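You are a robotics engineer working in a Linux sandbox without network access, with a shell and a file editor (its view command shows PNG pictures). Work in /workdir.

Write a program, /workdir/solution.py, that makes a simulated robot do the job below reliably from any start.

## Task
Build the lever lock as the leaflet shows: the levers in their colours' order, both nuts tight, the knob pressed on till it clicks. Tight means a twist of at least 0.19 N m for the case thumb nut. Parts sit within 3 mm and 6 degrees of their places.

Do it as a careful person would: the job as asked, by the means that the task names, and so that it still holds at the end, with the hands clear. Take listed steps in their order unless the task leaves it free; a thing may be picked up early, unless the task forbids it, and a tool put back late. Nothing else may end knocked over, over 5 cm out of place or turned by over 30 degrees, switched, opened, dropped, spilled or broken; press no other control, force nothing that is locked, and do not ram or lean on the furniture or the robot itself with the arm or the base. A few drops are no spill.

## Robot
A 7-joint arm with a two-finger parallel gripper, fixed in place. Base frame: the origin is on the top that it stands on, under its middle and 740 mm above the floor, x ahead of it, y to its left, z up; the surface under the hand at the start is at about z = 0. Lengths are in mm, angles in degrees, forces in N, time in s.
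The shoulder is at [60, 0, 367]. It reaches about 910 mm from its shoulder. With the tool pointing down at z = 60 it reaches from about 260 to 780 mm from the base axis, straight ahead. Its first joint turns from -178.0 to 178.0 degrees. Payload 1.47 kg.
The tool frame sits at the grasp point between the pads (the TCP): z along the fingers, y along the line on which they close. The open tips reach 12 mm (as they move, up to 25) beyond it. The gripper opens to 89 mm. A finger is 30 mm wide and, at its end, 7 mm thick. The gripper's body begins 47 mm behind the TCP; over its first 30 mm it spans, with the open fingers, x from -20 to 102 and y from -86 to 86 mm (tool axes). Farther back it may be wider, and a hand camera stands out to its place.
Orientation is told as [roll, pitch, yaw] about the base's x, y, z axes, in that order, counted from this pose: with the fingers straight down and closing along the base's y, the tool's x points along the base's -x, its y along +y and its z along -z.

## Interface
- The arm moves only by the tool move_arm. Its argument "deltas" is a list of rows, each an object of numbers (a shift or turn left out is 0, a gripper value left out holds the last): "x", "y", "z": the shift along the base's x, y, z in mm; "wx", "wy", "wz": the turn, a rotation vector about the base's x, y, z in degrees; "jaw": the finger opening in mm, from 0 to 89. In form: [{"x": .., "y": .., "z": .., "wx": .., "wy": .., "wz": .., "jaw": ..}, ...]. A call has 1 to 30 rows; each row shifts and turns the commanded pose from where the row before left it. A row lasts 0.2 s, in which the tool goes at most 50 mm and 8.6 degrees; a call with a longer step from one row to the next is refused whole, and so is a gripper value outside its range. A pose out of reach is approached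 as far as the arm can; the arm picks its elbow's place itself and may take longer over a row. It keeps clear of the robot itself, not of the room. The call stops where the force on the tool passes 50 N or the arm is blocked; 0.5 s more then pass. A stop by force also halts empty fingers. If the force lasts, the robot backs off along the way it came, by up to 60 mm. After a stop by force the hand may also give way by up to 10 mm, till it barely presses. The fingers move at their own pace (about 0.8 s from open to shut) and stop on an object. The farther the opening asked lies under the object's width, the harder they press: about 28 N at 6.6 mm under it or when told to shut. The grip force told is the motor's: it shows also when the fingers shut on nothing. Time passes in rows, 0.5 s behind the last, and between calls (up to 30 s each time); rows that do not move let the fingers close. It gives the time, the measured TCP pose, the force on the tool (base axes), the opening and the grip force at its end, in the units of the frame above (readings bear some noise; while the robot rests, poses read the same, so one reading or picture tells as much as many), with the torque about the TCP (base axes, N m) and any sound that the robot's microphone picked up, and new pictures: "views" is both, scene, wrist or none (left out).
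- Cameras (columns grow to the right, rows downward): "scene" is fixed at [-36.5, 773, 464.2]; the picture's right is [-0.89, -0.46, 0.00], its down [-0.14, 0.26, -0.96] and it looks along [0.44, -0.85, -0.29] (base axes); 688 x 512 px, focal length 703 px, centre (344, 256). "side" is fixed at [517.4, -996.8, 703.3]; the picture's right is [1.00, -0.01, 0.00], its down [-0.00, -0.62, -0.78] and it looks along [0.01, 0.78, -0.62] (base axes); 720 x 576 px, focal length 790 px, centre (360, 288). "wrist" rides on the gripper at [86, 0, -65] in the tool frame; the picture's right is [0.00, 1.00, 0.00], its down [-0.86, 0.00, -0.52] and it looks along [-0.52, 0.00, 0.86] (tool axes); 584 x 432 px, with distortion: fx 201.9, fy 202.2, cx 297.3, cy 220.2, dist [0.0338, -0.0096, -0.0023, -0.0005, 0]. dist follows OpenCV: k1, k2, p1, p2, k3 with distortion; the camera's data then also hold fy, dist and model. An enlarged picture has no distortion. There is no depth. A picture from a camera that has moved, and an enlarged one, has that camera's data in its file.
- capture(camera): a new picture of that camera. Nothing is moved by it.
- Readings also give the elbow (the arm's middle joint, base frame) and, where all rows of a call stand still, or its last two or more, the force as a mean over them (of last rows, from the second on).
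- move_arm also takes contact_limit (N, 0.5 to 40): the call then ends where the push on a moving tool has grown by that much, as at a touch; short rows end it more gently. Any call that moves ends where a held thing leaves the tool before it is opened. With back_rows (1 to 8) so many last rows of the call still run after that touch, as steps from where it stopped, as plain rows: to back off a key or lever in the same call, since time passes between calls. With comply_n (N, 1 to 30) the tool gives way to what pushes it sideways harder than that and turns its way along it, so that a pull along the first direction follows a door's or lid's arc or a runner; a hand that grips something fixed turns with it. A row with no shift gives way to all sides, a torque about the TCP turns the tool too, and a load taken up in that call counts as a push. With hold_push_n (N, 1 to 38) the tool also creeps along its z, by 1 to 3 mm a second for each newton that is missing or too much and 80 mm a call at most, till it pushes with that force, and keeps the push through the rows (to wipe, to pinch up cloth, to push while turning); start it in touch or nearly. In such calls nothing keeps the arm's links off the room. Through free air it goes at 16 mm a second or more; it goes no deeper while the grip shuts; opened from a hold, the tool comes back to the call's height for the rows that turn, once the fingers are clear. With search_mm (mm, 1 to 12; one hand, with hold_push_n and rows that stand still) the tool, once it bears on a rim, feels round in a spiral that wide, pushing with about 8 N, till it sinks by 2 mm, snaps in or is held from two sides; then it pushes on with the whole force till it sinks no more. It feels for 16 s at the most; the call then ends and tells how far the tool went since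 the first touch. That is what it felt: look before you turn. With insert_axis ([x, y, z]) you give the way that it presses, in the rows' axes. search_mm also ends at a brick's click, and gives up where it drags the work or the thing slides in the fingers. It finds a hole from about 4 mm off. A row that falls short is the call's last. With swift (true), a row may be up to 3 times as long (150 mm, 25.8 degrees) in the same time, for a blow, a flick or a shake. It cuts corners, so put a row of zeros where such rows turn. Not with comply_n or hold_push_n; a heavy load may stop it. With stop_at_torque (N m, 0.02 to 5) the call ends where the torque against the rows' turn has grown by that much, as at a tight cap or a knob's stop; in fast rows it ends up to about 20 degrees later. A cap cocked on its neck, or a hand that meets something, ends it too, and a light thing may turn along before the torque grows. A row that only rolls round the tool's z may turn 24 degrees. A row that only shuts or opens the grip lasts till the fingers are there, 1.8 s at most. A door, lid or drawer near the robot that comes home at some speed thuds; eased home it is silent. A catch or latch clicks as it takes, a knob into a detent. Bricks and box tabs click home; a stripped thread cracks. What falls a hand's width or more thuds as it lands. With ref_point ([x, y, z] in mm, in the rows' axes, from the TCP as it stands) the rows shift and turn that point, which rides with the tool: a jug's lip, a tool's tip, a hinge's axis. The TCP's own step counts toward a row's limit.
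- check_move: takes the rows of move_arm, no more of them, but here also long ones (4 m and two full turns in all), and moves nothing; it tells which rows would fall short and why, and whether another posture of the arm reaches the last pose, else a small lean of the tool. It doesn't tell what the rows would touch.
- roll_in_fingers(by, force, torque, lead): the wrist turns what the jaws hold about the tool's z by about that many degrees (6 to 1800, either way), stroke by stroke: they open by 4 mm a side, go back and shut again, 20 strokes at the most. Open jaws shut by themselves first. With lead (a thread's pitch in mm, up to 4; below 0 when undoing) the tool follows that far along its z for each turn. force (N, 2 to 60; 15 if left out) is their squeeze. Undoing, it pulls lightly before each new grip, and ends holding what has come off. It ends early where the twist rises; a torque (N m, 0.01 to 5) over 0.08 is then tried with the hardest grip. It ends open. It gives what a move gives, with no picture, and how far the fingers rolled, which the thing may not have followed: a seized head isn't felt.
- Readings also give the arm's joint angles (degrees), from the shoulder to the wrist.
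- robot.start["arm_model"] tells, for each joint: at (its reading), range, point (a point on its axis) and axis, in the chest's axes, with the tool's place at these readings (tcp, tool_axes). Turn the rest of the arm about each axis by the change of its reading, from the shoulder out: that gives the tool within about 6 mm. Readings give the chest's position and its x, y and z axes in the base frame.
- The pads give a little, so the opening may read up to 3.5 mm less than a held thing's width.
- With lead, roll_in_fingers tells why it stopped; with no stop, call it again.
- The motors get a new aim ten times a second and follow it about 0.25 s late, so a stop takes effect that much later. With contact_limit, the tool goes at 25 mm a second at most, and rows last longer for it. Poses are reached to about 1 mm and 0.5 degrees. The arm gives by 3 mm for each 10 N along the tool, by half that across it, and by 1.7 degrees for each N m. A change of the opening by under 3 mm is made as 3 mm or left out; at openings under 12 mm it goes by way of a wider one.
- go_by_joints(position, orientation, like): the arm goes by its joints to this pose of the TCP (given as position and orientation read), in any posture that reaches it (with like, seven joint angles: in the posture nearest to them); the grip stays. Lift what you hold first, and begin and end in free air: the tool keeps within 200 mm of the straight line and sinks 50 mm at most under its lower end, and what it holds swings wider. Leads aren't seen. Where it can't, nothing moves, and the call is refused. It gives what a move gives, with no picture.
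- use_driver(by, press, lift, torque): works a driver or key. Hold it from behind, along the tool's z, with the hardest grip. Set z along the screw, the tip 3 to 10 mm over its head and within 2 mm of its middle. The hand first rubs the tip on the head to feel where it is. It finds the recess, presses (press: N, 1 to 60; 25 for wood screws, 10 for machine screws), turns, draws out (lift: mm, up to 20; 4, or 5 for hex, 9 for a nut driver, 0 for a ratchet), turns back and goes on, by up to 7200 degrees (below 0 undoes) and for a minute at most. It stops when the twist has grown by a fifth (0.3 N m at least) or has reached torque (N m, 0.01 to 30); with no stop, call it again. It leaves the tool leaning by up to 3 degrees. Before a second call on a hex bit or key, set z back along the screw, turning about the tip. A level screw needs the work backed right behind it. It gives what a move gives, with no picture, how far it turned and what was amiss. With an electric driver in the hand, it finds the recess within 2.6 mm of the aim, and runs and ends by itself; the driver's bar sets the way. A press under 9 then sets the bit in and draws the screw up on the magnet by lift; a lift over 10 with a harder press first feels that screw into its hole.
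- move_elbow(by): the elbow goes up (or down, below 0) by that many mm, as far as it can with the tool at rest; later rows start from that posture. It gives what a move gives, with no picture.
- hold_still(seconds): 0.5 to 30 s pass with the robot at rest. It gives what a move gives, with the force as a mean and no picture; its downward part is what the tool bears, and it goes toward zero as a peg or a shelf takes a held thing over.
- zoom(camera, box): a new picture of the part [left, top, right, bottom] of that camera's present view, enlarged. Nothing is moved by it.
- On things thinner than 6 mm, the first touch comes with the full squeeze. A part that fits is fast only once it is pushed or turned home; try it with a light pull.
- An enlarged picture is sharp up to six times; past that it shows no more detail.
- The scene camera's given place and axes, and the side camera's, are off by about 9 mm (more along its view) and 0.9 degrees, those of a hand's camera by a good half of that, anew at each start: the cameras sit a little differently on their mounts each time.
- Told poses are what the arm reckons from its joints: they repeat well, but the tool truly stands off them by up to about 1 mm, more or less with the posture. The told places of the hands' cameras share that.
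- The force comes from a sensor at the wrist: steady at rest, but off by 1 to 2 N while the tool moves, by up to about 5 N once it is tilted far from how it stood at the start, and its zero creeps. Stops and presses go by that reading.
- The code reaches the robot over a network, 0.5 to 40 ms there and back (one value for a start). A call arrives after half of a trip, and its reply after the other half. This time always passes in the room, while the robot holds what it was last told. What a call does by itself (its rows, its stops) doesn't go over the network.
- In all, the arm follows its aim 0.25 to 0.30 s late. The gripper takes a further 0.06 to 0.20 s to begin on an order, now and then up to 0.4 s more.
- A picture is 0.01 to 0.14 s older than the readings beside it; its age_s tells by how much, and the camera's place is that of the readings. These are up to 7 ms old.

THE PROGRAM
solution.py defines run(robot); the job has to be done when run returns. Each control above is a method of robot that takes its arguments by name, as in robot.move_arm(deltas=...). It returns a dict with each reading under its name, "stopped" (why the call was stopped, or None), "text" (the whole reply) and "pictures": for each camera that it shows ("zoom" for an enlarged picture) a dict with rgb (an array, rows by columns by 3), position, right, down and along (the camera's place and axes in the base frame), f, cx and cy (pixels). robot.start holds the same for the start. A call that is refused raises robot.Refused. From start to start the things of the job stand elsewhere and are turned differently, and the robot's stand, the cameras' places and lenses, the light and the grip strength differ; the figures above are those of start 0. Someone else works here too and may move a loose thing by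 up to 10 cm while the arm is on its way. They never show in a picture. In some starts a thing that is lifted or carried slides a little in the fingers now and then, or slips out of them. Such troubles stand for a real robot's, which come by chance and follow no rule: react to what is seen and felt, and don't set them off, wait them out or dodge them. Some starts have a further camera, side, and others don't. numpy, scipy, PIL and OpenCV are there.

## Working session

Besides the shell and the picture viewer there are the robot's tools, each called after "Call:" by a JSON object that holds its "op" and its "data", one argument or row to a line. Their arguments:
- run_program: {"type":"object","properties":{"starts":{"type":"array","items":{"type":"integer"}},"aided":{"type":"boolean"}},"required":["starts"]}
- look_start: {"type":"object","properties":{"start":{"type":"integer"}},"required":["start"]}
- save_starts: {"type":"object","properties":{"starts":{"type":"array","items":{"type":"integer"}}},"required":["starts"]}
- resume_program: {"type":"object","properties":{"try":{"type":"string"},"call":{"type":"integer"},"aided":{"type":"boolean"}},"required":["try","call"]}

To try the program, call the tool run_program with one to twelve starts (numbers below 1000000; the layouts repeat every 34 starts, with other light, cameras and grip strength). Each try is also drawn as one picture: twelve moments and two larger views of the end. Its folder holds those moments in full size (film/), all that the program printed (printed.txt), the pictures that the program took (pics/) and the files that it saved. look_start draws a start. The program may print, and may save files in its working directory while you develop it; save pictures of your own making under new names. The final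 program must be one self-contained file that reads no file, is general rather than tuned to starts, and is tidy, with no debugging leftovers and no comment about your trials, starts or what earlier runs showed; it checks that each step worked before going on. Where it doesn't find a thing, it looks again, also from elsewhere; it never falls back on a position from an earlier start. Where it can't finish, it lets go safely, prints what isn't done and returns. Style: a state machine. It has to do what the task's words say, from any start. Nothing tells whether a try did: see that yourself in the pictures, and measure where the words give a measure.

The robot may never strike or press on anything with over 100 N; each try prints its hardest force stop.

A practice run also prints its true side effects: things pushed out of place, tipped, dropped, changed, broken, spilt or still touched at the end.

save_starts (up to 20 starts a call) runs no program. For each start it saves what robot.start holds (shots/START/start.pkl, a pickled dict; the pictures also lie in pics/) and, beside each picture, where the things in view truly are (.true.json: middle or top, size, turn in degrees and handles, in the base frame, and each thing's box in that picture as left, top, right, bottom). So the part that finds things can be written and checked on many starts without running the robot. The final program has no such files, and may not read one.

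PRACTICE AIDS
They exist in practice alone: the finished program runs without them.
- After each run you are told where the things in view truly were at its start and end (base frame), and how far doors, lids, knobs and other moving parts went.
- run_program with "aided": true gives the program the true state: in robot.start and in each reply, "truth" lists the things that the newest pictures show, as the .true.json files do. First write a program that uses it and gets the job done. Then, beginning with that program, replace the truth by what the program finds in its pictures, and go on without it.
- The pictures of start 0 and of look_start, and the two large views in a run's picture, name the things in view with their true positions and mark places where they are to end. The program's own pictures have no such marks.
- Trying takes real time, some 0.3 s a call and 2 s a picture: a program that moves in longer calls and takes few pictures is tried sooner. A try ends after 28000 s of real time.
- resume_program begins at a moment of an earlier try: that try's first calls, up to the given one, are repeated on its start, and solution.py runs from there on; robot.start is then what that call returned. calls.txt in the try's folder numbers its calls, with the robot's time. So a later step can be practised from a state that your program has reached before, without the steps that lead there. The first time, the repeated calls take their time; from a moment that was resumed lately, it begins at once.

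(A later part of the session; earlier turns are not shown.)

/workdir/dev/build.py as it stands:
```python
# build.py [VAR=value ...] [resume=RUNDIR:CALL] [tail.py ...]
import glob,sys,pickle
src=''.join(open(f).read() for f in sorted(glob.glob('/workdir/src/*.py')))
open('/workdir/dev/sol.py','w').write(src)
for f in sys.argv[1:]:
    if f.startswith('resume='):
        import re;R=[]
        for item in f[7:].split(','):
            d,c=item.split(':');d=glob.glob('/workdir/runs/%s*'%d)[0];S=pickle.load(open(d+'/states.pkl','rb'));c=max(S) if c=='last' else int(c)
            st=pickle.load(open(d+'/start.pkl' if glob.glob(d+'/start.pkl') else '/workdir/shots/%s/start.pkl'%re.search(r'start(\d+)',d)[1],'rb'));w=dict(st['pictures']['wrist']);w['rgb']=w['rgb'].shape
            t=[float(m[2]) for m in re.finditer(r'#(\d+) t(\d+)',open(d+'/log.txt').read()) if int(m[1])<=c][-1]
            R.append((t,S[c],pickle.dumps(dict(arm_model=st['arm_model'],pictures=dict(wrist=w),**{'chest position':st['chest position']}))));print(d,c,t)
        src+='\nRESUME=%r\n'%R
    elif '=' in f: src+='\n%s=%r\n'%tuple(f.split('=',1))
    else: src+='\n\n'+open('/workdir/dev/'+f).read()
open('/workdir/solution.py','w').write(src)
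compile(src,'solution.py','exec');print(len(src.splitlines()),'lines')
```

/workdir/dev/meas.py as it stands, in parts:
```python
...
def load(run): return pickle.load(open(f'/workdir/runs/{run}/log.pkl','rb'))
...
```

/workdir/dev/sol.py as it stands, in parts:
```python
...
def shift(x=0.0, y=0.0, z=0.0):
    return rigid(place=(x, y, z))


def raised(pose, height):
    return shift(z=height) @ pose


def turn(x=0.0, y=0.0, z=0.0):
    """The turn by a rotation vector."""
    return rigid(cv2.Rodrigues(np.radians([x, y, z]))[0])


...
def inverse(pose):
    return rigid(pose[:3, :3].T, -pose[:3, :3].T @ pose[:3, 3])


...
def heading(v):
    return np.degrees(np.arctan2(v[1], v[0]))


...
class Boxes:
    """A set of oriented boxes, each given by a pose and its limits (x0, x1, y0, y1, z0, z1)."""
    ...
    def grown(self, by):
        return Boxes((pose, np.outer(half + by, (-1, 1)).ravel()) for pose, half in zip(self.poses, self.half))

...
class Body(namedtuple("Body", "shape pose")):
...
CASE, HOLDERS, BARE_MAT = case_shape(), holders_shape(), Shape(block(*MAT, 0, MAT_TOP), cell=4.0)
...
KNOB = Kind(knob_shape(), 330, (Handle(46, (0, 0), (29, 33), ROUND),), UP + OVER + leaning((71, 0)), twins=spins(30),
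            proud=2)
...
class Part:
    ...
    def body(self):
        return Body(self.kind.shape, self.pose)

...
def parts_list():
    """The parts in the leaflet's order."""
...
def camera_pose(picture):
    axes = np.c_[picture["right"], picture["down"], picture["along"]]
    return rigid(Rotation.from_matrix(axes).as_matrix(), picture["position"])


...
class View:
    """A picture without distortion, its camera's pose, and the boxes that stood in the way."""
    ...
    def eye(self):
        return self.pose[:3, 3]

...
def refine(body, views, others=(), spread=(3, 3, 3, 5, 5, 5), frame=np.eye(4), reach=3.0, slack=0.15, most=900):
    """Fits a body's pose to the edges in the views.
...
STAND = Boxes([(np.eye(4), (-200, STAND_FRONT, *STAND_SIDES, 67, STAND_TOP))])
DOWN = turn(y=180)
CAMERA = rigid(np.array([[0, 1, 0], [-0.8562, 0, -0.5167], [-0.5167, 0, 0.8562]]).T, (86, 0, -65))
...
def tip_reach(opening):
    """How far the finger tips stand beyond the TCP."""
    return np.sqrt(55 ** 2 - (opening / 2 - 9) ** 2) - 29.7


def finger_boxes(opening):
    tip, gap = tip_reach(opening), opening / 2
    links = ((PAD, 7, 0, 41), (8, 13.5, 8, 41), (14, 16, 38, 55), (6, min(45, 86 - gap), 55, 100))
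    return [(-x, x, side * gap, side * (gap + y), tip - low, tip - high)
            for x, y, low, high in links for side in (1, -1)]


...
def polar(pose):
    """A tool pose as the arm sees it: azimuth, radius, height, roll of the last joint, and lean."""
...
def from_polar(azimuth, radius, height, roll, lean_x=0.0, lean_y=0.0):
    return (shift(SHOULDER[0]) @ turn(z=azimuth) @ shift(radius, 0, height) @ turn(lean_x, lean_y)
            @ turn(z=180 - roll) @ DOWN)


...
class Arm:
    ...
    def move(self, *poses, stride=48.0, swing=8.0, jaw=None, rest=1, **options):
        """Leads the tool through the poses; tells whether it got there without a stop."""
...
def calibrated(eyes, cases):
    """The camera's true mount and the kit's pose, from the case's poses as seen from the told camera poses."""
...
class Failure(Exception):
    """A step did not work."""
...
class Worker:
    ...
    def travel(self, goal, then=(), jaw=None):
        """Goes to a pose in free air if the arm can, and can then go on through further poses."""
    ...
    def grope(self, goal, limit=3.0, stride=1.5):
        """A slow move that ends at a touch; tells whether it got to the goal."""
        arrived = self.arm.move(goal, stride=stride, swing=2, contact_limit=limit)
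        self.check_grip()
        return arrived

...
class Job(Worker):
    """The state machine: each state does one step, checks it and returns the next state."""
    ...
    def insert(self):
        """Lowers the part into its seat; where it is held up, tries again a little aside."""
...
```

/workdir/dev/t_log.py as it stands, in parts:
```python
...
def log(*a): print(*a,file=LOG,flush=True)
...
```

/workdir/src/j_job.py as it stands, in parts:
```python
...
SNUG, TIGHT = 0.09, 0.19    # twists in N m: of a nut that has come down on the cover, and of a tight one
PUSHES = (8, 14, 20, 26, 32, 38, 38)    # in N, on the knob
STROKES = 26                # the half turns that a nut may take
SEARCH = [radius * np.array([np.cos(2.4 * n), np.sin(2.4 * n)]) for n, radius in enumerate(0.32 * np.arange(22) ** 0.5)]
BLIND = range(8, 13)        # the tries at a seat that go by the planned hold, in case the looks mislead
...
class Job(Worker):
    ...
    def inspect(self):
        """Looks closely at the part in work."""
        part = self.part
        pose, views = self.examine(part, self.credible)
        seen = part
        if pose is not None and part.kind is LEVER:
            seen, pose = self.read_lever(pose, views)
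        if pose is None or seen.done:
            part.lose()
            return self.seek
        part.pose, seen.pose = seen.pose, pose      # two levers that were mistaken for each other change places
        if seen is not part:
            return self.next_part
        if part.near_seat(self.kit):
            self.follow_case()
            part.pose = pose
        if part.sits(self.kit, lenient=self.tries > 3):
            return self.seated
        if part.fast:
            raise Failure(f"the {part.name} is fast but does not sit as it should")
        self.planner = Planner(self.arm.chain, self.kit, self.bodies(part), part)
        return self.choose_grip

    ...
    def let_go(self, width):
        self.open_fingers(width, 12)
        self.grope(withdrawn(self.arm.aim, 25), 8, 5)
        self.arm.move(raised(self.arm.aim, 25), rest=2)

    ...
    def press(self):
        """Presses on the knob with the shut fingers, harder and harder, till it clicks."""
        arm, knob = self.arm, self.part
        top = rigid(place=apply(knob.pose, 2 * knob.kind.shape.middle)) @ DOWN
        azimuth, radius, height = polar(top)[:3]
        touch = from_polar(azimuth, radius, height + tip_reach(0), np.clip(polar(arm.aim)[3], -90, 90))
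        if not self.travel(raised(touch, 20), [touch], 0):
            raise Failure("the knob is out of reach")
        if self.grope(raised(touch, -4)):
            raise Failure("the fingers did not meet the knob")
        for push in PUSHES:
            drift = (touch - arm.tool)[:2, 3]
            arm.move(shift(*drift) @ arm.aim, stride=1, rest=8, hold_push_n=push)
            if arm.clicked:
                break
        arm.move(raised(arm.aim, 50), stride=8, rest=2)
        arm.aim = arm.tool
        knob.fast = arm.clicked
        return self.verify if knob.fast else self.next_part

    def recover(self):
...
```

```bash
cd /workdir && cat > dev/mkstate.py <<'EOF'
# mkstate.py RUN x y yaw call:ndone ... : fake states.pkl/log.txt for a plain run from its calibration pictures
import sys,pickle,glob,json
sys.path.insert(0,'/workdir/dev')
from sol import *
d=glob.glob('/workdir/runs/%s*'%sys.argv[1])[0];kit=shift(*map(float,sys.argv[2:4]))@turn(z=float(sys.argv[4]))
C=[l.split() for l in open(d+'/calls.txt')];z=[int(c[0]) for c in C if c[-1]=='zoom']
p=sorted(glob.glob(d+'/pics/*_zoom.png'),key=lambda f:int(f.split('/')[-1].split('_')[0]))
mount=np.eye(4);eyes=[];cases=[]
for f in p[6:14]:
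    pic=json.load(open(f[:-3]+'json'));pic['rgb']=cv2.imread(f)[...,::-1].copy();told=camera_pose(pic)
    view=View(pic,told@mount,Boxes((told@inverse(CAMERA),b) for b in finger_boxes(89)).grown(1)+STAND)
    fit=max((refine(Body(CASE,kit),[view],spread=(6,6,6,1,1,1),reach=r,most=2000) for r in(2,5,12)),key=lambda f:f.score)
    if fit.score>.3:
        eyes.append(told);cases.append(told@inverse(view.pose)@fit.pose);mount,kit,miss=calibrated(eyes,cases)
print(len(eyes),miss,kit[:3,3],heading(kit[:3,0]))
P=parts_list();S={};log=''
for a in sys.argv[5:]:
    c,n=map(int,a.split(':'));poses=[(kit@q.seat if i<=n else kit@q.kind.homes[0] if q.kind.homes else None,i<n) for i,q in enumerate(P)]
    S[c]=pickle.dumps((c,kit,mount,poses,1));log+='#%d t%d\n'%(c,float(C[c-1][1]))
pickle.dump(S,open(d+'/states.pkl','wb'));open(d+'/log.txt','w').write(log)
EOF
python3 dev/mkstate.py 049_start165 480.6 -105.6 -45 768:14 776:14
cat > dev/t_cal.py <<'EOF'
# ---- development tail (after t_log.py): FAST=1 marks the next part fast on resuming
_np=Job.next_part;CAL=[]
def next_part(s):
    if not CAL:
        CAL.append(1);next(p for p in s.parts if not p.done).fast=bool(globals().get('FAST'))
    return _np(s)
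Job.next_part=next_part
EOF
python3 dev/build.py STOP=1 resume=049_start165:768 t_log.py t_cal.py
```

```text
8 0.10506710551428 [ 4.80043819e+02 -1.06857315e+02 -1.74574574e-02] -44.90170125720471
/workdir/runs/049_start165 768 1082.0
2536 lines
```

Call:
{"op": "resume_program", "data": {
  "try": "049_start165",
  "call": 768
}}

```text
start 165: the program ran to its end; ended at 1117 s after 18 calls; force stops 0; side effects: none; picture: runs/052_start165/film.png
truly, at the start (base frame, mm): dead bolt middle [317.0, -58.0, 31.0], turned 45.0 degrees; red lock lever middle [340.0, 110.0, 21.0], turned -45.0 degrees; yellow lock lever middle [258.0, 28.0, 21.0], turned -45.0 degrees; green lock lever middle [381.0, 151.0, 21.0], turned -45.0 degrees; blue lock lever middle [217.0, -13.0, 21.0], turned -45.0 degrees; white lock lever middle [299.0, 69.0, 21.0], turned -45.0 degrees; key curtain middle [548.0, -272.0, 23.0], turned -45.0 degrees; latch follower middle [603.0, -416.0, 25.0], turned 106.0 degrees; latch bolt middle [424.0, 93.0, 20.0], turned 56.0 degrees; bolt keep middle [511.0, -404.0, 16.0], turned 48.0 degrees; clear lock cover middle [698.0, -224.0, 27.0], turned -45.0 degrees; knob spindle middle [428.0, -223.0, 41.0], turned -45.0 degrees; bit key middle [474.0, -269.0, 53.0], turned -45.0 degrees; case thumb nut middle [388.0, -329.0, 7.0], turned 99.0 degrees; case thumb nut middle [330.0, -252.0, 7.0], turned -94.0 degrees; door knob middle [749.0, -442.0, 21.0], turned -159.0 degrees
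truly, at the end (base frame, mm): dead bolt middle [483.0, -143.0, 46.0], turned -45.0 degrees; red lock lever middle [467.0, -127.0, 38.0], turned -45.0 degrees; yellow lock lever middle [466.0, -127.0, 41.0], turned -45.0 degrees; green lock lever middle [466.0, -127.0, 44.0], turned -44.0 degrees; blue lock lever middle [467.0, -126.0, 47.0], turned -44.0 degrees; white lock lever middle [467.0, -127.0, 50.0], turned -45.0 degrees; key curtain middle [492.0, -113.0, 45.0], turned -42.0 degrees; latch follower middle [468.0, -58.0, 47.0], turned -45.0 degrees; latch bolt middle [527.0, -106.0, 42.0], turned -45.0 degrees; bolt keep middle [545.0, -172.0, 45.0], turned -45.0 degrees; clear lock cover middle [479.0, -106.0, 68.0], turned -45.0 degrees; bit key middle [474.0, -269.0, 53.0], turned -45.0 degrees; case thumb nut middle [418.0, -87.0, 72.0], turned -87.0 degrees; case thumb nut middle [520.0, -140.0, 72.0], turned 77.0 degrees; door knob middle [474.0, -53.0, 90.0], turned -49.0 degrees; rim lock case middle [491.0, -118.0, 43.0], turned -45.0 degrees
kit [480.0 -106.9 -0.0] -44.9
Not done: key
```

```bash
cd /workdir && grep -v "miss \[" runs/052_start165/log.txt | sed 's/move_a //; s/^ *//' | cut -c1-160 | sed -n '4,30p'
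```

```text
#774 t1094 n24 d[60.1 -48.6 7.7] -> [-10.5 6.9 195.6] F[-1.2 -0.3 -1.2] M[0.04 -0.25 0.03] w88.8 j[-12 -3 -0 152 7 13 -147] 
F0 best_fit knob score 0.66 seen 211 moved [1.0 -0.3 1.4 0.4 0.1 0.0] at [-41.0 33.7 91.4] tilt 0.4
case 0.36 seen 1087 0.4s 
== seated knob call 776 real 8 mem 181
== press knob call 776 real 8 mem 181
#778 t1099 n11 d[-2.8 40.2 -37.4] -> [-40.9 33.6 158.4] F[-0.5 0.1 -0.8] M[0.0 -0.1 -0.01] w0.0 j[-10 8 3 139 -0 33 -90] 
#779 t1103 n18 d[-0.0 -0.0 -24.1] contact=3.0 -> [-40.2 33.4 137.4] F[-0.9 -0.1 0.2] M[0.01 -0.12 -0.01] w0.0 j[-10 11 3 140 -1 30 -90] stopped in row 18: TOUCH
#780 t1105 n9 d[-0.5 0.5 0.0] hold_pu=8 -> [-38.9 34.5 136.8] F[-1.4 -0.3 7.9] M[-0.06 -0.14 0.0] w0.0 j[-10 11 3 140 -1 29 -90] 
#781 t1108 n11 d[-2.2 0.7 0.0] hold_pu=14 -> [-38.5 35.1 136.1] F[-1.1 -0.4 14.6] M[-0.08 -0.19 -0.01] w0.0 j[-10 11 3 140 -1 28 -89] 
#782 t1111 n11 d[-2.9 0.5 0.0] hold_pu=20 -> [-39.2 34.7 136.5] F[0.7 -0.8 19.5] M[-0.06 -0.21 0.0] w0.0 j[-10 11 3 140 -1 28 -89] 
#783 t1114 n11 d[-2.1 0.3 0.0] hold_pu=26 -> [-38.9 34.8 135.4] F[-1.0 -1.4 26.4] M[-0.15 -0.18 0.0] w0.0 j[-10 11 3 141 -1 27 -89]  heard:snap
SOUND heard: snap
#784 t1116 n9 d[0.0 0.0 50.0] -> [-46.9 29.3 169.3] F[-0.4 -0.1 -0.7] M[0.03 -0.09 -0.01] w0.0 j[-11 5 3 141 0 34 -90] 
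== verify knob call 784 real 53 mem 196
F1 fit_in_seat knob score 0.74 seen 115 moved [0.6 -0.1 0.6 -0.1 -0.0 -0.0] at [-41.4 33.9 90.6] tilt 0.2
== seated knob call 785 real 54 mem 196
== finish knob call 785 real 54 mem 196
#786 t1117 n3 d[0.0 0.0 90.8] -> [-47.3 28.7 260.2] F[-0.5 0.0 -0.9] M[0.01 -0.11 -0.01] w0.0 
== report knob call 786 real 55 mem 196
```

```bash
cd /workdir && dev/E <<'E'
sub('src/j_job.py','''        """Presses on the knob with the shut fingers, harder and harder, till it clicks."""
''','''        """Presses on the knob with the shut fingers, harder and harder, till it clicks.

        Under load the arm also bends to the side. That is made up for as the push grows and as it is taken off.
        """
''','''        for push in PUSHES:
            drift = (touch - arm.tool)[:2, 3]
            arm.move(shift(*drift) @ arm.aim, stride=1, rest=8, hold_push_n=push)
            if arm.clicked:
                break
        arm.move(raised(arm.aim, 50), stride=8, rest=2)
        arm.aim = arm.tool
        knob.fast = arm.clicked
        return self.verify if knob.fast else self.next_part
''','''        bend = lead = np.zeros(2)       # how far the arm bends for each N, and how far it has been sent against that
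        for push in PUSHES:
            arm.move(shift(*-push * bend - lead) @ arm.aim, stride=0.5, rest=6, hold_push_n=push)
            lead = -push * bend
            bend = ((arm.tool - touch)[:2, 3] - lead) / push
            if arm.clicked:
                break
        unloaded = shift(*push * bend, push * SAG) @ arm.aim
        arm.move(unloaded, raised(unloaded, 35), stride=3, rest=2)
        arm.aim = arm.tool
        knob.fast = arm.clicked
        return self.verify if knob.fast else self.next_part

    def straighten(self):
        """Rights a knob that leans: the fingers shut on its head along the lean, from around its proper axis."""
        arm, knob, head = self.arm, self.part, KNOB.handles[0]
        seat = self.kit @ knob.seat
        azimuth, radius, height = polar(seat @ DOWN)[:3]
        roll = (azimuth - heading(knob.body.middle - seat[:3, 3])) % 180 - 90
        grip = from_polar(azimuth, radius, height + head.up[0] - 4 + tip_reach(head.width), roll)
        if not self.travel(raised(grip, 35), [grip], head.width + 20):
            raise Failure("the knob is out of reach")
        if not self.grope(grip, 4, 5):
            raise Failure("the fingers met something on their way to the knob")
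        arm.grip(0)
        self.let_go(head.width)
        return self.verify
''','''        if part.fast:
            raise Failure(f"the {part.name} is fast but does not sit as it should")
''','''        if part.fast and part.kind is KNOB:
            return self.straighten
        if part.fast:
            raise Failure(f"the {part.name} is fast but does not sit as it should")
''','''PUSHES = (8, 14, 20, 26, 32, 38, 38)    # in N, on the knob
''','''PUSHES = (8, 14, 20, 26, 32, 38, 38)    # in N, on the knob
SAG = 0.58                  # how far the arm gives upward for each N of a push down
''')
E
python3 dev/build.py STOP=1 FAST=1 resume=049_start165:776 t_log.py t_cal.py
```

```text
/workdir/runs/049_start165 776 1104.0
2562 lines
```

Call:
{"op": "resume_program", "data": {
  "try": "049_start165",
  "call": 776
}}

```text
start 165: the program ran to its end; ended at 1129 s after 17 calls; force stops 0; side effects: none; picture: runs/053_start165/film.png
truly, at the start (base frame, mm): dead bolt middle [317.0, -58.0, 31.0], turned 45.0 degrees; red lock lever middle [340.0, 110.0, 21.0], turned -45.0 degrees; yellow lock lever middle [258.0, 28.0, 21.0], turned -45.0 degrees; green lock lever middle [381.0, 151.0, 21.0], turned -45.0 degrees; blue lock lever middle [217.0, -13.0, 21.0], turned -45.0 degrees; white lock lever middle [299.0, 69.0, 21.0], turned -45.0 degrees; key curtain middle [548.0, -272.0, 23.0], turned -45.0 degrees; latch follower middle [603.0, -416.0, 25.0], turned 106.0 degrees; latch bolt middle [424.0, 93.0, 20.0], turned 56.0 degrees; bolt keep middle [511.0, -404.0, 16.0], turned 48.0 degrees; clear lock cover middle [698.0, -224.0, 27.0], turned -45.0 degrees; knob spindle middle [428.0, -223.0, 41.0], turned -45.0 degrees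; bit key middle [474.0, -269.0, 53.0], turned -45.0 degrees; case thumb nut middle [388.0, -329.0, 7.0], turned 99.0 degrees; case thumb nut middle [330.0, -252.0, 7.0], turned -94.0 degrees; door knob middle [749.0, -442.0, 21.0], turned -159.0 degrees
truly, at the end (base frame, mm): dead bolt middle [483.0, -143.0, 46.0], turned -45.0 degrees; red lock lever middle [467.0, -127.0, 38.0], turned -45.0 degrees; yellow lock lever middle [466.0, -127.0, 41.0], turned -45.0 degrees; green lock lever middle [466.0, -127.0, 44.0], turned -44.0 degrees; blue lock lever middle [467.0, -127.0, 47.0], turned -44.0 degrees; white lock lever middle [467.0, -127.0, 50.0], turned -45.0 degrees; key curtain middle [492.0, -113.0, 45.0], turned -42.0 degrees; latch follower middle [469.0, -59.0, 47.0], turned -44.0 degrees; latch bolt middle [527.0, -106.0, 42.0], turned -45.0 degrees; bolt keep middle [545.0, -172.0, 45.0], turned -45.0 degrees; clear lock cover middle [479.0, -106.0, 68.0], turned -45.0 degrees; bit key middle [474.0, -269.0, 53.0], turned -45.0 degrees; case thumb nut middle [418.0, -87.0, 72.0], turned -87.0 degrees; case thumb nut middle [520.0, -140.0, 72.0], turned 77.0 degrees; door knob middle [474.0, -53.0, 90.0], turned -48.0 degrees; rim lock case middle [491.0, -118.0, 43.0], turned -45.0 degrees
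kit [480.0 -106.9 -0.0] -44.9
Not done: key
```

```bash
cd /workdir && grep -v "miss \[" runs/053_start165/log.txt | sed 's/move_a //; s/^ *//' | cut -c1-160 | sed -n '5,22p'; python3 dev/build.py resume=049_start165:768 t_log.py t_cal.py
```

```text
F0 best_fit knob score 0.51 seen 200 moved [-2.8 -2.8 0.5 7.2 0.5 -109.6] at [-44.8 31.2 90.5] tilt 6.2
case 0.34 seen 797 0.3s 
== straighten knob call 784 real 8 mem 180
#786 t1119 n12 d[-13.5 -39.1 -43.7] -> [-41.4 33.9 151.4] F[-0.6 -0.2 -0.7] M[0.04 -0.12 -0.01] w65.9 j[-38 10 30 139 -10 32 90] 
#787 t1122 n8 d[-0.1 0.1 -35.0] contact=4 -> [-41.5 34.2 116.4] F[-0.6 -0.3 -0.8] M[0.05 -0.12 0.0] w65.9 j[-36 16 26 139 -16 27 95] 
#788 t1123 n1 d[0.0 0.0 0.0] -> [-41.4 34.3 116.6] F[-0.5 -0.5 -0.6] M[0.07 -0.09 -0.01] w46.0 
#789 t1124 n1 d[0.0 0.0 0.0] -> [-41.4 34.3 116.5] F[-0.6 -0.5 -0.7] M[0.08 -0.12 -0.01] w58.0 
#790 t1126 n6 d[0.0 -0.0 25.0] contact=8 -> [-41.3 33.6 141.4] F[-0.7 -0.3 -0.9] M[0.04 -0.13 -0.01] w58.0 j[-37 12 29 139 -11 31 91] 
#791 t1127 n3 d[0.0 0.0 25.0] -> [-41.6 33.9 166.7] F[-0.5 -0.2 -0.8] M[0.04 -0.11 -0.01] w58.0 
== verify knob call 791 real 20 mem 195
F1 fit_in_seat knob score 0.72 seen 139 moved [0.3 -0.2 0.4 -0.0 0.0 -0.0] at [-41.7 33.8 90.4] tilt 0.0
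== seated knob call 792 real 21 mem 195
== finish knob call 792 real 21 mem 195
#793 t1129 n3 d[0.0 0.0 93.6] -> [-41.3 34.5 260.0] F[-0.6 -0.3 -0.8] M[0.05 -0.12 -0.01] w58.0 
== report knob call 793 real 22 mem 195
/workdir/runs/049_start165 768 1082.0
2558 lines
```

Call:
{"op": "resume_program", "data": {
  "try": "049_start165",
  "call": 768
}}

```text
start 165: the program ran to its end; ended at 1260 s after 102 calls; force stops 0; side effects: none; picture: runs/054_start165/film.png
truly, at the start (base frame, mm): dead bolt middle [317.0, -58.0, 31.0], turned 45.0 degrees; red lock lever middle [340.0, 110.0, 21.0], turned -45.0 degrees; yellow lock lever middle [258.0, 28.0, 21.0], turned -45.0 degrees; green lock lever middle [381.0, 151.0, 21.0], turned -45.0 degrees; blue lock lever middle [217.0, -13.0, 21.0], turned -45.0 degrees; white lock lever middle [299.0, 69.0, 21.0], turned -45.0 degrees; key curtain middle [548.0, -272.0, 23.0], turned -45.0 degrees; latch follower middle [603.0, -416.0, 25.0], turned 106.0 degrees; latch bolt middle [424.0, 93.0, 20.0], turned 56.0 degrees; bolt keep middle [511.0, -404.0, 16.0], turned 48.0 degrees; clear lock cover middle [698.0, -224.0, 27.0], turned -45.0 degrees; knob spindle middle [428.0, -223.0, 41.0], turned -45.0 degrees; bit key middle [474.0, -269.0, 53.0], turned -45.0 degrees; case thumb nut middle [388.0, -329.0, 7.0], turned 99.0 degrees; case thumb nut middle [330.0, -252.0, 7.0], turned -94.0 degrees; door knob middle [749.0, -442.0, 21.0], turned -159.0 degrees
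truly, at the end (base frame, mm): dead bolt middle [483.0, -143.0, 46.0], turned -45.0 degrees; red lock lever middle [467.0, -127.0, 38.0], turned -45.0 degrees; yellow lock lever middle [466.0, -127.0, 41.0], turned -45.0 degrees; green lock lever middle [466.0, -127.0, 44.0], turned -44.0 degrees; blue lock lever middle [467.0, -127.0, 47.0], turned -44.0 degrees; white lock lever middle [467.0, -127.0, 50.0], turned -45.0 degrees; key curtain middle [492.0, -113.0, 45.0], turned -42.0 degrees; latch follower middle [468.0, -58.0, 47.0], turned -44.0 degrees; latch bolt middle [527.0, -106.0, 42.0], turned -45.0 degrees; bolt keep middle [545.0, -172.0, 45.0], turned -45.0 degrees; clear lock cover middle [479.0, -106.0, 68.0], turned -45.0 degrees; bit key middle [492.0, -113.0, 75.0], turned -45.0 degrees; case thumb nut middle [418.0, -87.0, 72.0], turned -87.0 degrees; case thumb nut middle [520.0, -140.0, 72.0], turned 77.0 degrees; door knob middle [473.0, -53.0, 90.0], turned -48.0 degrees; rim lock case middle [491.0, -118.0, 43.0], turned -45.0 degrees
kit [480.0 -106.9 -0.0] -44.9
The lock is built.
```

```bash
cd /workdir && grep -v "miss \[" runs/054_start165/log.txt | sed 's/move_a //; s/^ *//' | cut -c1-150 | sed -n '8,19p'; dev/L 054 | tail -22
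```

```text
== press knob call 776 real 8 mem 180
#778 t1099 n11 d[-2.8 40.2 -37.4] -> [-41.3 33.2 158.8] F[-0.5 0.2 -0.7] M[-0.03 -0.11 0.0] w0.0 j[-10 8 3 140 -0 33 -90] 
#779 t1103 n18 d[0.4 -0.0 -24.6] contact=3.0 -> [-40.4 33.5 137.4] F[-0.4 0.2 0.0] M[0.0 -0.09 -0.01] w0.0 j[-10 11 2 140 -1 30 -89] stopped in row 17
#780 t1105 n7 d[0.0 0.0 0.0] hold_pu=8 -> [-39.0 34.8 136.9] F[-1.2 -0.1 8.1] M[0.0 -0.14 0.0] w0.0 j[-10 11 2 140 -1 29 -89] 
#781 t1108 n14 d[-3.9 0.8 0.0] hold_pu=14 -> [-39.4 34.2 136.5] F[0.4 0.0 14.3] M[0.08 -0.23 -0.01] w0.0 j[-10 11 2 140 -1 28 -89] 
#782 t1111 n14 d[-3.8 1.1 0.0] hold_pu=20 -> [-40.9 33.2 136.5] F[0.4 -0.3 20.3] M[0.0 -0.29 -0.01] w0.0 j[-10 10 2 141 -1 27 -89] 
#783 t1114 n11 d[-1.9 0.9 0.0] hold_pu=26 -> [-41.3 33.7 135.4] F[0.9 -1.4 25.8] M[-0.04 -0.3 0.0] w0.0 j[-10 10 2 141 -2 26 -89]  heard:snap
SOUND heard: snap
#784 t1119 n20 d[9.5 -2.2 50.1] -> [-41.3 32.9 168.7] F[-0.7 -0.3 -0.7] M[0.05 -0.13 -0.01] w0.0 j[-10 6 3 139 -1 35 -90] 
== verify knob call 784 real 75 mem 195
F1 fit_in_seat knob score 0.74 seen 119 moved [-0.7 -1.1 0.6 -0.3 -0.2 -0.0] at [-42.7 32.9 90.6] tilt 0.3
== seated knob call 785 real 75 mem 195
  case 0.36 seen 1088 0.4s 
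  F1 seat knob 0.74 seen 119 [-0.7 -1.1 0.6 -0.3 -0.2 -0.0] at [-42.7 32.9 90.6] tilt 0.3
  F2 key 0.54 seen 332 [-0.3 0.2 0.6 -0.0 -0.2 0.2] at [110.7 -119.8 53.6] tilt 0.2
  plan seat cost 0.7 w6/17 tip [0.0 0.0 56.7] pick r493 roll 11 lean 0,0  end r447 roll 30 lean 0,0 tilt 0
  F3 hand key 0.67 seen 56 [0.4 0.9 0.2 0.2 0.1 0.0] at [111.0 -120.7 85.4] tilt 0.4
  F4 hand key 0.65 seen 57 [-0.1 -0.3 -0.1 -0.4 0.1 0.0] at [13.2 4.5 128.4] tilt 0.2
  case 0.29 seen 1138 0.3s 
  F5 hand key 0.67 seen 58 [0.1 0.2 0.1 0.1 -0.0 -0.0] at [14.5 3.3 127.4] tilt 0.2
  kit [0.17 -0.38 0.04] 
  F6 hand key 0.66 seen 59 [0.1 0.4 0.0 -0.1 -0.0 -0.0] at [13.4 3.6 126.8] tilt 0.3
  kit [0.14 -0.38 -0.03] 
  F7 hand key 0.69 seen 58 [0.2 0.2 0.1 -0.2 -0.1 -0.0] at [14.0 4.3 127.0] tilt 0.2
  kit [0.04 -0.43 0.04] 
  F8 seat key 0.56 seen 93 [-0.2 0.1 1.3 0.9 -1.3 -0.1] at [13.8 4.1 76.3] tilt 1.6
  F9 key 0.35 seen 239 [4.6 -1.6 -0.1 -2.7 -10.2 -0.1] at [18.5 2.6 76.2] tilt 11.7
  case 0.32 seen 2061 0.9s 
  sight key 
  sight key 0.47@13,3
  F10 key 0.55 seen 240 [-0.3 0.1 -0.2 -0.2 0.1 0.0] at [12.9 3.7 75.3] tilt 0.2
  F11 key 0.59 seen 192 [0.3 0.1 0.2 0.2 -0.8 0.0] at [13.2 3.8 75.5] tilt 1.0
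  case 0.36 seen 952 0.2s 
== finish key call 869 real 260 mem 349
```

```bash
cd /workdir && python3 dev/build.py STOP=follower t_log.py
```

```text
2549 lines
```

Call:
{"op": "run_program", "data": {
  "starts": [176,210,244]
}}

```text
start 176: the program ran to its end; ended at 461 s after 334 calls; force stops 0; side effects: none; picture: runs/055_start176/film.png
truly, at the start (base frame, mm): dead bolt middle [250.0, -135.0, 24.0], turned 43.0 degrees; red lock lever middle [305.0, 3.0, 21.0], turned -45.0 degrees; yellow lock lever middle [223.0, -79.0, 21.0], turned -45.0 degrees; green lock lever middle [346.0, 45.0, 21.0], turned -45.0 degrees; blue lock lever middle [182.0, -120.0, 21.0], turned -45.0 degrees; white lock lever middle [264.0, -38.0, 21.0], turned -45.0 degrees; key curtain middle [513.0, -378.0, 23.0], turned -45.0 degrees; latch follower middle [659.0, -512.0, 8.0], turned 85.0 degrees; latch bolt middle [389.0, -57.0, 20.0], turned 45.0 degrees; bolt keep middle [471.0, -537.0, 22.0], turned -24.0 degrees; clear lock cover middle [663.0, -330.0, 27.0], turned -45.0 degrees; knob spindle middle [392.0, -329.0, 41.0], turned -45.0 degrees; bit key middle [438.0, -375.0, 53.0], turned -45.0 degrees; case thumb nut middle [328.0, -365.0, 7.0], turned 73.0 degrees; case thumb nut middle [248.0, -311.0, 7.0], turned 140.0 degrees; door knob middle [608.0, -453.0, 33.0], turned -45.0 degrees
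truly, at the end (base frame, mm): dead bolt middle [448.0, -248.0, 46.0], turned -45.0 degrees; red lock lever middle [431.0, -232.0, 38.0], turned -45.0 degrees; yellow lock lever middle [432.0, -232.0, 41.0], turned -45.0 degrees; green lock lever middle [432.0, -232.0, 44.0], turned -45.0 degrees; blue lock lever middle [431.0, -232.0, 47.0], turned -45.0 degrees; white lock lever middle [432.0, -232.0, 50.0], turned -45.0 degrees; key curtain middle [513.0, -378.0, 23.0], turned -45.0 degrees; latch follower middle [434.0, -163.0, 47.0], turned -45.0 degrees; latch bolt middle [389.0, -57.0, 20.0], turned 45.0 degrees; bolt keep middle [471.0, -537.0, 22.0], turned -24.0 degrees; clear lock cover middle [663.0, -330.0, 27.0], turned -45.0 degrees; knob spindle middle [392.0, -329.0, 41.0], turned -45.0 degrees; bit key middle [438.0, -375.0, 53.0], turned -45.0 degrees; case thumb nut middle [328.0, -365.0, 7.0], turned 73.0 degrees; case thumb nut middle [248.0, -311.0, 7.0], turned 140.0 degrees; door knob middle [608.0, -453.0, 33.0], turned -45.0 degrees
kit [444.5 -211.1 -0.0] -44.8
Not done: curtain, latch bolt, keep, cover, first nut, second nut, spindle, knob, key

start 210: the program ran to its end; ended at 481 s after 335 calls; force stops 0; side effects: none; picture: runs/055_start210/film.png
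truly, at the start (base frame, mm): dead bolt middle [250.0, -135.0, 24.0], turned 43.0 degrees; red lock lever middle [305.0, 3.0, 21.0], turned -45.0 degrees; yellow lock lever middle [223.0, -79.0, 21.0], turned -45.0 degrees; green lock lever middle [346.0, 45.0, 21.0], turned -45.0 degrees; blue lock lever middle [182.0, -120.0, 21.0], turned -45.0 degrees; white lock lever middle [264.0, -38.0, 21.0], turned -45.0 degrees; key curtain middle [513.0, -378.0, 23.0], turned -45.0 degrees; latch follower middle [659.0, -512.0, 8.0], turned 85.0 degrees; latch bolt middle [389.0, -57.0, 20.0], turned 45.0 degrees; bolt keep middle [471.0, -537.0, 22.0], turned -24.0 degrees; clear lock cover middle [663.0, -330.0, 27.0], turned -45.0 degrees; knob spindle middle [392.0, -329.0, 41.0], turned -45.0 degrees; bit key middle [438.0, -375.0, 53.0], turned -45.0 degrees; case thumb nut middle [328.0, -365.0, 7.0], turned 73.0 degrees; case thumb nut middle [248.0, -311.0, 7.0], turned 140.0 degrees; door knob middle [608.0, -453.0, 33.0], turned -45.0 degrees
truly, at the end (base frame, mm): dead bolt middle [448.0, -248.0, 46.0], turned -45.0 degrees; red lock lever middle [431.0, -232.0, 38.0], turned -45.0 degrees; yellow lock lever middle [432.0, -232.0, 41.0], turned -45.0 degrees; green lock lever middle [431.0, -232.0, 44.0], turned -45.0 degrees; blue lock lever middle [431.0, -232.0, 47.0], turned -45.0 degrees; white lock lever middle [431.0, -232.0, 50.0], turned -45.0 degrees; key curtain middle [513.0, -378.0, 23.0], turned -45.0 degrees; latch follower middle [433.0, -163.0, 47.0], turned -46.0 degrees; latch bolt middle [389.0, -57.0, 20.0], turned 45.0 degrees; bolt keep middle [471.0, -537.0, 22.0], turned -24.0 degrees; clear lock cover middle [663.0, -330.0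, 27.0], turned -45.0 degrees; knob spindle middle [392.0, -329.0, 41.0], turned -45.0 degrees; bit key middle [438.0, -375.0, 53.0], turned -45.0 degrees; case thumb nut middle [328.0, -365.0, 7.0], turned 73.0 degrees; case thumb nut middle [248.0, -311.0, 7.0], turned 140.0 degrees; door knob middle [608.0, -453.0, 33.0], turned -45.0 degrees
kit [445.1 -211.4 0.0] -44.9
Not done: curtain, latch bolt, keep, cover, first nut, second nut, spindle, knob, key

start 244: the program ran to its end; ended at 487 s after 361 calls; force stops 0; side effects: none; picture: runs/055_start244/film.png
truly, at the start (base frame, mm): dead bolt middle [250.0, -135.0, 24.0], turned 43.0 degrees; red lock lever middle [305.0, 3.0, 21.0], turned -45.0 degrees; yellow lock lever middle [223.0, -79.0, 21.0], turned -45.0 degrees; green lock lever middle [346.0, 45.0, 21.0], turned -45.0 degrees; blue lock lever middle [182.0, -120.0, 21.0], turned -45.0 degrees; white lock lever middle [264.0, -38.0, 21.0], turned -45.0 degrees; key curtain middle [513.0, -378.0, 23.0], turned -45.0 degrees; latch follower middle [659.0, -512.0, 8.0], turned 85.0 degrees; latch bolt middle [389.0, -57.0, 20.0], turned 45.0 degrees; bolt keep middle [471.0, -537.0, 22.0], turned -24.0 degrees; clear lock cover middle [663.0, -330.0, 27.0], turned -45.0 degrees; knob spindle middle [392.0, -329.0, 41.0], turned -45.0 degrees; bit key middle [438.0, -375.0, 53.0], turned -45.0 degrees; case thumb nut middle [328.0, -365.0, 7.0], turned 73.0 degrees; case thumb nut middle [248.0, -311.0, 7.0], turned 140.0 degrees; door knob middle [608.0, -453.0, 33.0], turned -45.0 degrees
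truly, at the end (base frame, mm): dead bolt middle [448.0, -248.0, 46.0], turned -45.0 degrees; red lock lever middle [431.0, -232.0, 38.0], turned -45.0 degrees; yellow lock lever middle [432.0, -232.0, 41.0], turned -45.0 degrees; green lock lever middle [431.0, -232.0, 44.0], turned -45.0 degrees; blue lock lever middle [431.0, -232.0, 47.0], turned -45.0 degrees; white lock lever middle [432.0, -232.0, 50.0], turned -44.0 degrees; key curtain middle [513.0, -378.0, 23.0], turned -45.0 degrees; latch follower middle [434.0, -164.0, 47.0], turned -45.0 degrees; latch bolt middle [389.0, -57.0, 20.0], turned 45.0 degrees; bolt keep middle [471.0, -537.0, 22.0], turned -24.0 degrees; clear lock cover middle [663.0, -330.0, 27.0], turned -45.0 degrees; knob spindle middle [392.0, -329.0, 41.0], turned -45.0 degrees; bit key middle [438.0, -375.0, 53.0], turned -45.0 degrees; case thumb nut middle [328.0, -365.0, 7.0], turned 73.0 degrees; case thumb nut middle [248.0, -311.0, 7.0], turned 140.0 degrees; door knob middle [608.0, -453.0, 33.0], turned -45.0 degrees
kit [444.7 -212.0 -0.1] -44.9
Not done: curtain, latch bolt, keep, cover, first nut, second nut, spindle, knob, key
```

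```bash
cd /workdir && dev/S 055; for s in 176 210 244; do dev/L 055_start$s | grep -A1 "F[0-9]* follower" | head -4| cut -c1-140; done; sed -n '/^class Planner/,$p' src/h_plan.py
```

```text
055_start176 real 399 follow:epTepTepi
055_start210 real 435 follow:epTepTepi
055_start244 real 441 dead:epiiiii follow:epTepTepi
  F30 follower 0.61 seen 268 [-0.3 -0.2 -0.0 -1.4 -0.5 0.5] at [363.9 -62.5 7.6] tilt 90.2
  plan TABLE cost 24.9 w29/40 tip [-14.1 -10.3 16.8] pick r783 roll -140 lean -19,-23  end r550 roll 25 lean 16,31 tilt 90
--
  F33 follower 0.64 seen 221 [-0.9 0.9 -0.9 -0.8 -0.7 0.1] at [109.6 -229.3 7.4] tilt 90.3
  F30 follower 0.58 seen 267 [-0.1 -0.4 -0.1 -0.5 0.8 0.3] at [364.0 -61.6 8.2] tilt 89.8
  plan TABLE cost 24.5 w29/40 tip [-13.5 -10.4 16.8] pick r784 roll -140 lean -19,-23  end r546 roll 33 lean 15,24 tilt 90
--
  F33 follower 0.62 seen 229 [0.6 -1.8 0.4 -0.4 0.2 9.4] at [111.5 -231.8 8.9] tilt 89.9
  F34 follower 0.62 seen 268 [-0.0 -0.3 -0.3 -1.3 -0.1 0.4] at [363.8 -62.1 7.6] tilt 90.0
  plan TABLE cost 24.6 w29/40 tip [-14.3 -10.2 16.8] pick r784 roll -140 lean -19,-23  end r550 roll 24 lean 16,31 tilt 90
--
  F37 follower 0.65 seen 218 [0.0 -0.0 -1.4 -3.4 -2.9 2.5] at [110.6 -229.6 7.9] tilt 90.3
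class Planner:
    """Finds a grip that serves both where a part lies and where it is to go."""

    def __init__(self, chain, kit, others, part):
        self.chain, self.kit, self.others, self.part, self.shape = chain, kit, others, part, part.kind.shape
        self.around, self.at_seat = (Terrain(kit, others, at) for at in (part.body.middle, (kit @ part.seat)[:3, 3]))
        self.families, self.picks = self.rated(grips_of(part.kind)), {}

    def strain(self, poses):
        """How awkward each tool pose is for the arm; without end where it is out of reach."""
        poses = np.reshape(poses, (-1, 4, 4))
        if not len(poses):
            return np.zeros(0)
        joints, reached = self.chain.solve(poses)
        cost = 0.4 * (joints[:, 6] / 150) ** 4 + np.maximum(15 - joints[:, 5], 0) / 8 + 0.3 * (joints[:, 3] < 42)
        return np.where(reached, cost + lean_cost(angle_between(poses[:, :3, 2], -EZ)), np.inf)

    def rated(self, families):
        """The families of grips that the arm can take where the part lies, each with its strain."""
        fresh = [family for family in families if (self.part.pose @ family.poses[0])[2, 2] < -0.3]
        costs = self.strain([self.part.pose @ family.poses[0] for family in fresh])
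        return [(cost, family) for cost, family in zip(costs, fresh) if np.isfinite(cost)]

    def pickable(self, family):
        """The grips of a family for which there is room where the part lies, and the openings for them."""
        if id(family.poses) not in self.picks:
            hand = hand_points(round(family.width + PICK_SPARE))
            kept = np.flatnonzero(self.around.room(self.part.pose @ family.poses, hand[::9]) >= 0)
            kept = kept[fits_between_fingers(self.shape, family.poses[kept], family.width)]
            kept = np.r_[kept[:110], kept[110::max(len(kept) // 110, 1)]]
            room = self.around.room(self.part.pose @ family.poses[kept], hand)
            kept, room = kept[room >= 0.5], room[room >= 0.5]
            self.picks[id(family.poses)] = (
                family._replace(poses=family.poses[kept], costs=family.costs[kept] + 0.8 / room),
                family.width + PICK_SPARE + np.minimum(room, 6))
        return self.picks[id(family.poses)]

    def choose(self, options, terrain, seating):
        """The best plan among options of (cost so far, family of grips, the part's pose at the end)."""
        best, (spare, drop) = None, (RELEASE_SPARE, self.part.kind.drop) if seating else (6, 1)
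        for cost, family, target in sorted(options, key=lambda option: option[0] + option[1].costs[0]):
            if not cost + family.costs[0] < (best.cost - 0.15 if best else 99):
                break
            grips, openings = self.pickable(family)
            totals = cost + grips.costs + drop_costs(terrain, target @ grips.poses, family.width + spare, drop)
            for index in np.argsort(totals)[:3]:
                total, grip = totals[index], grips.poses[index]
                if total < (best.cost if best else 99) and self.serves(grip, family.width, target):
                    best = Plan(total, grip, family.width, family.give, openings[index], target, seating)
        return best

    def serves(self, grip, width, target):
        """Whether a grip has not failed before, and can be taken and left again at both ends."""
        ends = np.array([self.part.pose, target])
        return (not any(np.allclose((ends[0] @ grip)[:3, :3], pose[:3, :3], atol=0.1) for pose in self.part.refused)
                and all(slips_off(self.shape, end, grip, width) for end in ends)
                and np.isfinite(self.strain(ends @ grip)).all())

    def seatings(self, families):
        """For each family, the part's poses in its seat to which the arm can bring it, with their costs."""
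        kind, seat = self.part.kind, self.kit @ self.part.seat
        options = [(number, 0.3 * (other > 0 and not kind.proud), seat @ twin)
                   for number, family in enumerate(families) for other, twin in enumerate(kind.twins)
                   if (twin @ family.poses[0])[2, 2] < (-0.999 if kind is NUT else -0.37)]
        strains = self.strain([target @ families[number].poses[0] for number, _, target in options])
        found = [[] for _ in families]
        for (number, cost, target), strain in zip(options, strains):
            found[number].append((cost + 1.5 * strain, target))
        return [cheapest(options, 4) for options in found]

    def to_seat(self):
        seatings = self.seatings([family for _, family in self.families])
        return self.choose([(cost + more, family, target) for (cost, family), options in zip(self.families, seatings)
                            for more, target in options], self.at_seat, True)

    @cached_property
    def falls(self):
        """The ways up that the part comes to lie in, and the costs of letting it go; what was tried costs more."""
        _, rests, risks = falls_of(self.shape)
        return rests, risks + REGRIP + sum(2.0 * (angle_between(UPS, up) < 14) for up in self.part.releases)

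    @cached_property
    def prospects(self):
        """For each family and each way up: its best grip to begin with, and the cost all the way to the seat."""
        kind, (rests, risks), every = self.part.kind, self.falls, grips_of(self.part.kind)
        families = [sampled(self.shape, family, max(6000 // len(every), 12)) for family in every]
        families = [family for family in families if len(family.poses)]
        seated = [np.min([cost + drop_costs(self.at_seat, target @ grips, width + RELEASE_SPARE, kind.drop)
                          for cost, target in options[:2]] + [np.full(len(grips), 40)], 0)
                  for (grips, _, width, _), options in zip(families, self.seatings(families))]
        tables = [table_costs(self.shape, family) for family in families]
        firsts, totals = np.zeros((len(families), len(UPS)), np.int16), np.full((len(families), len(UPS)), 40.0)
        for _ in range(4):
            onward = risks + totals.min(0)[rests]
            for number, (family, table, direct) in enumerate(zip(families, tables, seated)):
                costs = table.T + family.costs + np.minimum(direct, (table + onward).min(1))
                firsts[number], totals[number] = costs.argmin(1), np.minimum(costs.min(1), 50)
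        return families, firsts, totals

    def outlook(self, targets, terrain):
        """What it costs to go on after the part has been let go in each of these poses, all the same way up."""
        families, firsts, totals = self.prospects
        number = (UPS @ targets[0][2, :3]).argmax()
        rest = self.falls[0][number]
        best = np.argsort(totals[:, rest])[:20]
        grips = np.array([families[family].poses[firsts[family, rest]] for family in best])
        rested = targets @ nudged(np.eye(4), np.r_[0, 0, 0, rotation_vector(aligning(UPS[rest], UPS[number]))],
                                  self.shape.middle)
        rested[:, 2, 3] += Body(self.shape, targets[0]).foot - Body(self.shape, rested[0]).foot
        tools = np.reshape(rested[:, None] @ grips, (-1, 4, 4))
        costs = self.strain(tools) + 20 * (terrain.room(tools, hand_points(40)[::7], -3) < 2)
        return (np.minimum(costs.reshape(len(targets), -1), 20) + totals[best, rest]).min(1)

    def free_spots(self):
        """Places at a handy reach, flat and clear far enough around, with their costs and what stands there."""
        terrain = Terrain(self.kit, self.others, self.kit[:3, 3], 500, 2.0)
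        uneven = cv2.morphologyEx(terrain.heights, cv2.MORPH_GRADIENT, np.ones((3, 3))) > 1
        tall = terrain.heights > MAT_TOP + 2
        spots = apply(self.kit, lattice(span(-280, 300, 10), span(-280, 110, 10), (0,)))
        flat, clear = (2 * cv2.distanceTransform(np.uint8(~mask), cv2.DIST_L2, 3)[terrain.cells(spots)]
                       for mask in (uneven, tall))
        spots[:, 2] = terrain.heights[terrain.cells(spots)]
        off = np.abs(norm((spots - SHOULDER)[:, :2]) - HANDY)
        costs = (off / 60 + (off / 150) ** 4 + norm(spots - self.part.body.middle) / 300 + (spots[:, 2] < 5) * 0.5
                 + np.maximum(self.shape.radius + 60 - clear, 0) / 15 + 99 * (spots[:, 2] > MAT_TOP + 2)
                 + 12 * np.maximum(1 - flat / (self.shape.radius + 14), 0))
        costs -= costs.min()
        for _ in range(6):
            cost, spot = costs.min(), spots[costs.argmin()]
            costs[norm(spots - spot) < 60] = np.inf
            yield cost, spot, Terrain(self.kit, self.others, spot)

    def placings(self, up, spot, terrain):
        """The poses on a spot, with one way up, in which the part has room, and what it costs to go on from them."""
        targets = np.array([shift(*spot) @ spin @ self.shape.standing(up) for spin in spins(30)])
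        costs = self.outlook(targets, terrain)
        return [(cost, target) for cost, target, room in zip(costs, targets, terrain.room(targets, self.shape.skin, -1))
                if room > 5]

    def parkings(self, pose, grip):
        """The poses in which the part may be put down as it hangs in the fingers; the best first."""
        for _, spot, terrain in islice(self.free_spots(), 3):
            options = [(cost + self.strain(target @ grip)[0] + drop_costs(terrain, [target @ grip], 45, 20)[0], target)
                       for cost, target in self.placings(pose[2, :3], spot, terrain)]
            yield from (target for _, target in cheapest(options, 4))

    def to_table(self, families, most_turn):
        """A plan that puts the part down on a free spot, so that the rest of its way gets easier."""
        (rests, risks), turns, options = self.falls, angle_between(UPS, self.part.pose[2, :3]), []
        onward = np.where(turns <= most_turn, self.prospects[2].min(0)[rests], 99)
        risks = risks + 2 * REGRIP * ((turns[rests] < 30) & (onward > 2 * REGRIP))      # no nearer to the right way up
        for cost, family in families:
            grips = self.pickable(family)[0]
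            if len(grips.poses):
                costs = cost + risks + (table_costs(self.shape, grips).T + grips.costs).min(1)
                options += [(costs[up] + onward[up], costs[up] - grips.costs.min(), family, up)
                            for up in np.argsort(costs + onward)[:4]]
        options, best = cheapest(options, 120), None
        for extra, spot, terrain in self.free_spots() if options else ():
            if best and best.cost < options[0][0] + 0.5 * extra + 3.5:
                break
            placings = {up: self.placings(UPS[up], spot, terrain) for up in {option[3] for option in options}}
            placed = [(cost + more, family, target) for _, cost, family, up in options for more, target in placings[up]]
            strains = self.strain([target @ family.poses[0] for _, family, target in placed])
            best = best_of(best, self.choose([(cost + 0.5 * (strain + extra), *rest)
                                              for (cost, *rest), strain in zip(placed, strains)], terrain, False))
        return best

    def plan(self):
        """Straight to the seat if a good grip does for that; else by way of the table, if that is surer."""
        best = self.to_seat()
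        if not best or best.cost > 5.5:
            best = best_of(best, self.to_table(self.families, 180))
        if not best or best.cost > 14:
            best = best_of(best, self.to_table(self.rated(pinches(self.part, self.around)), 20))
        return best
```

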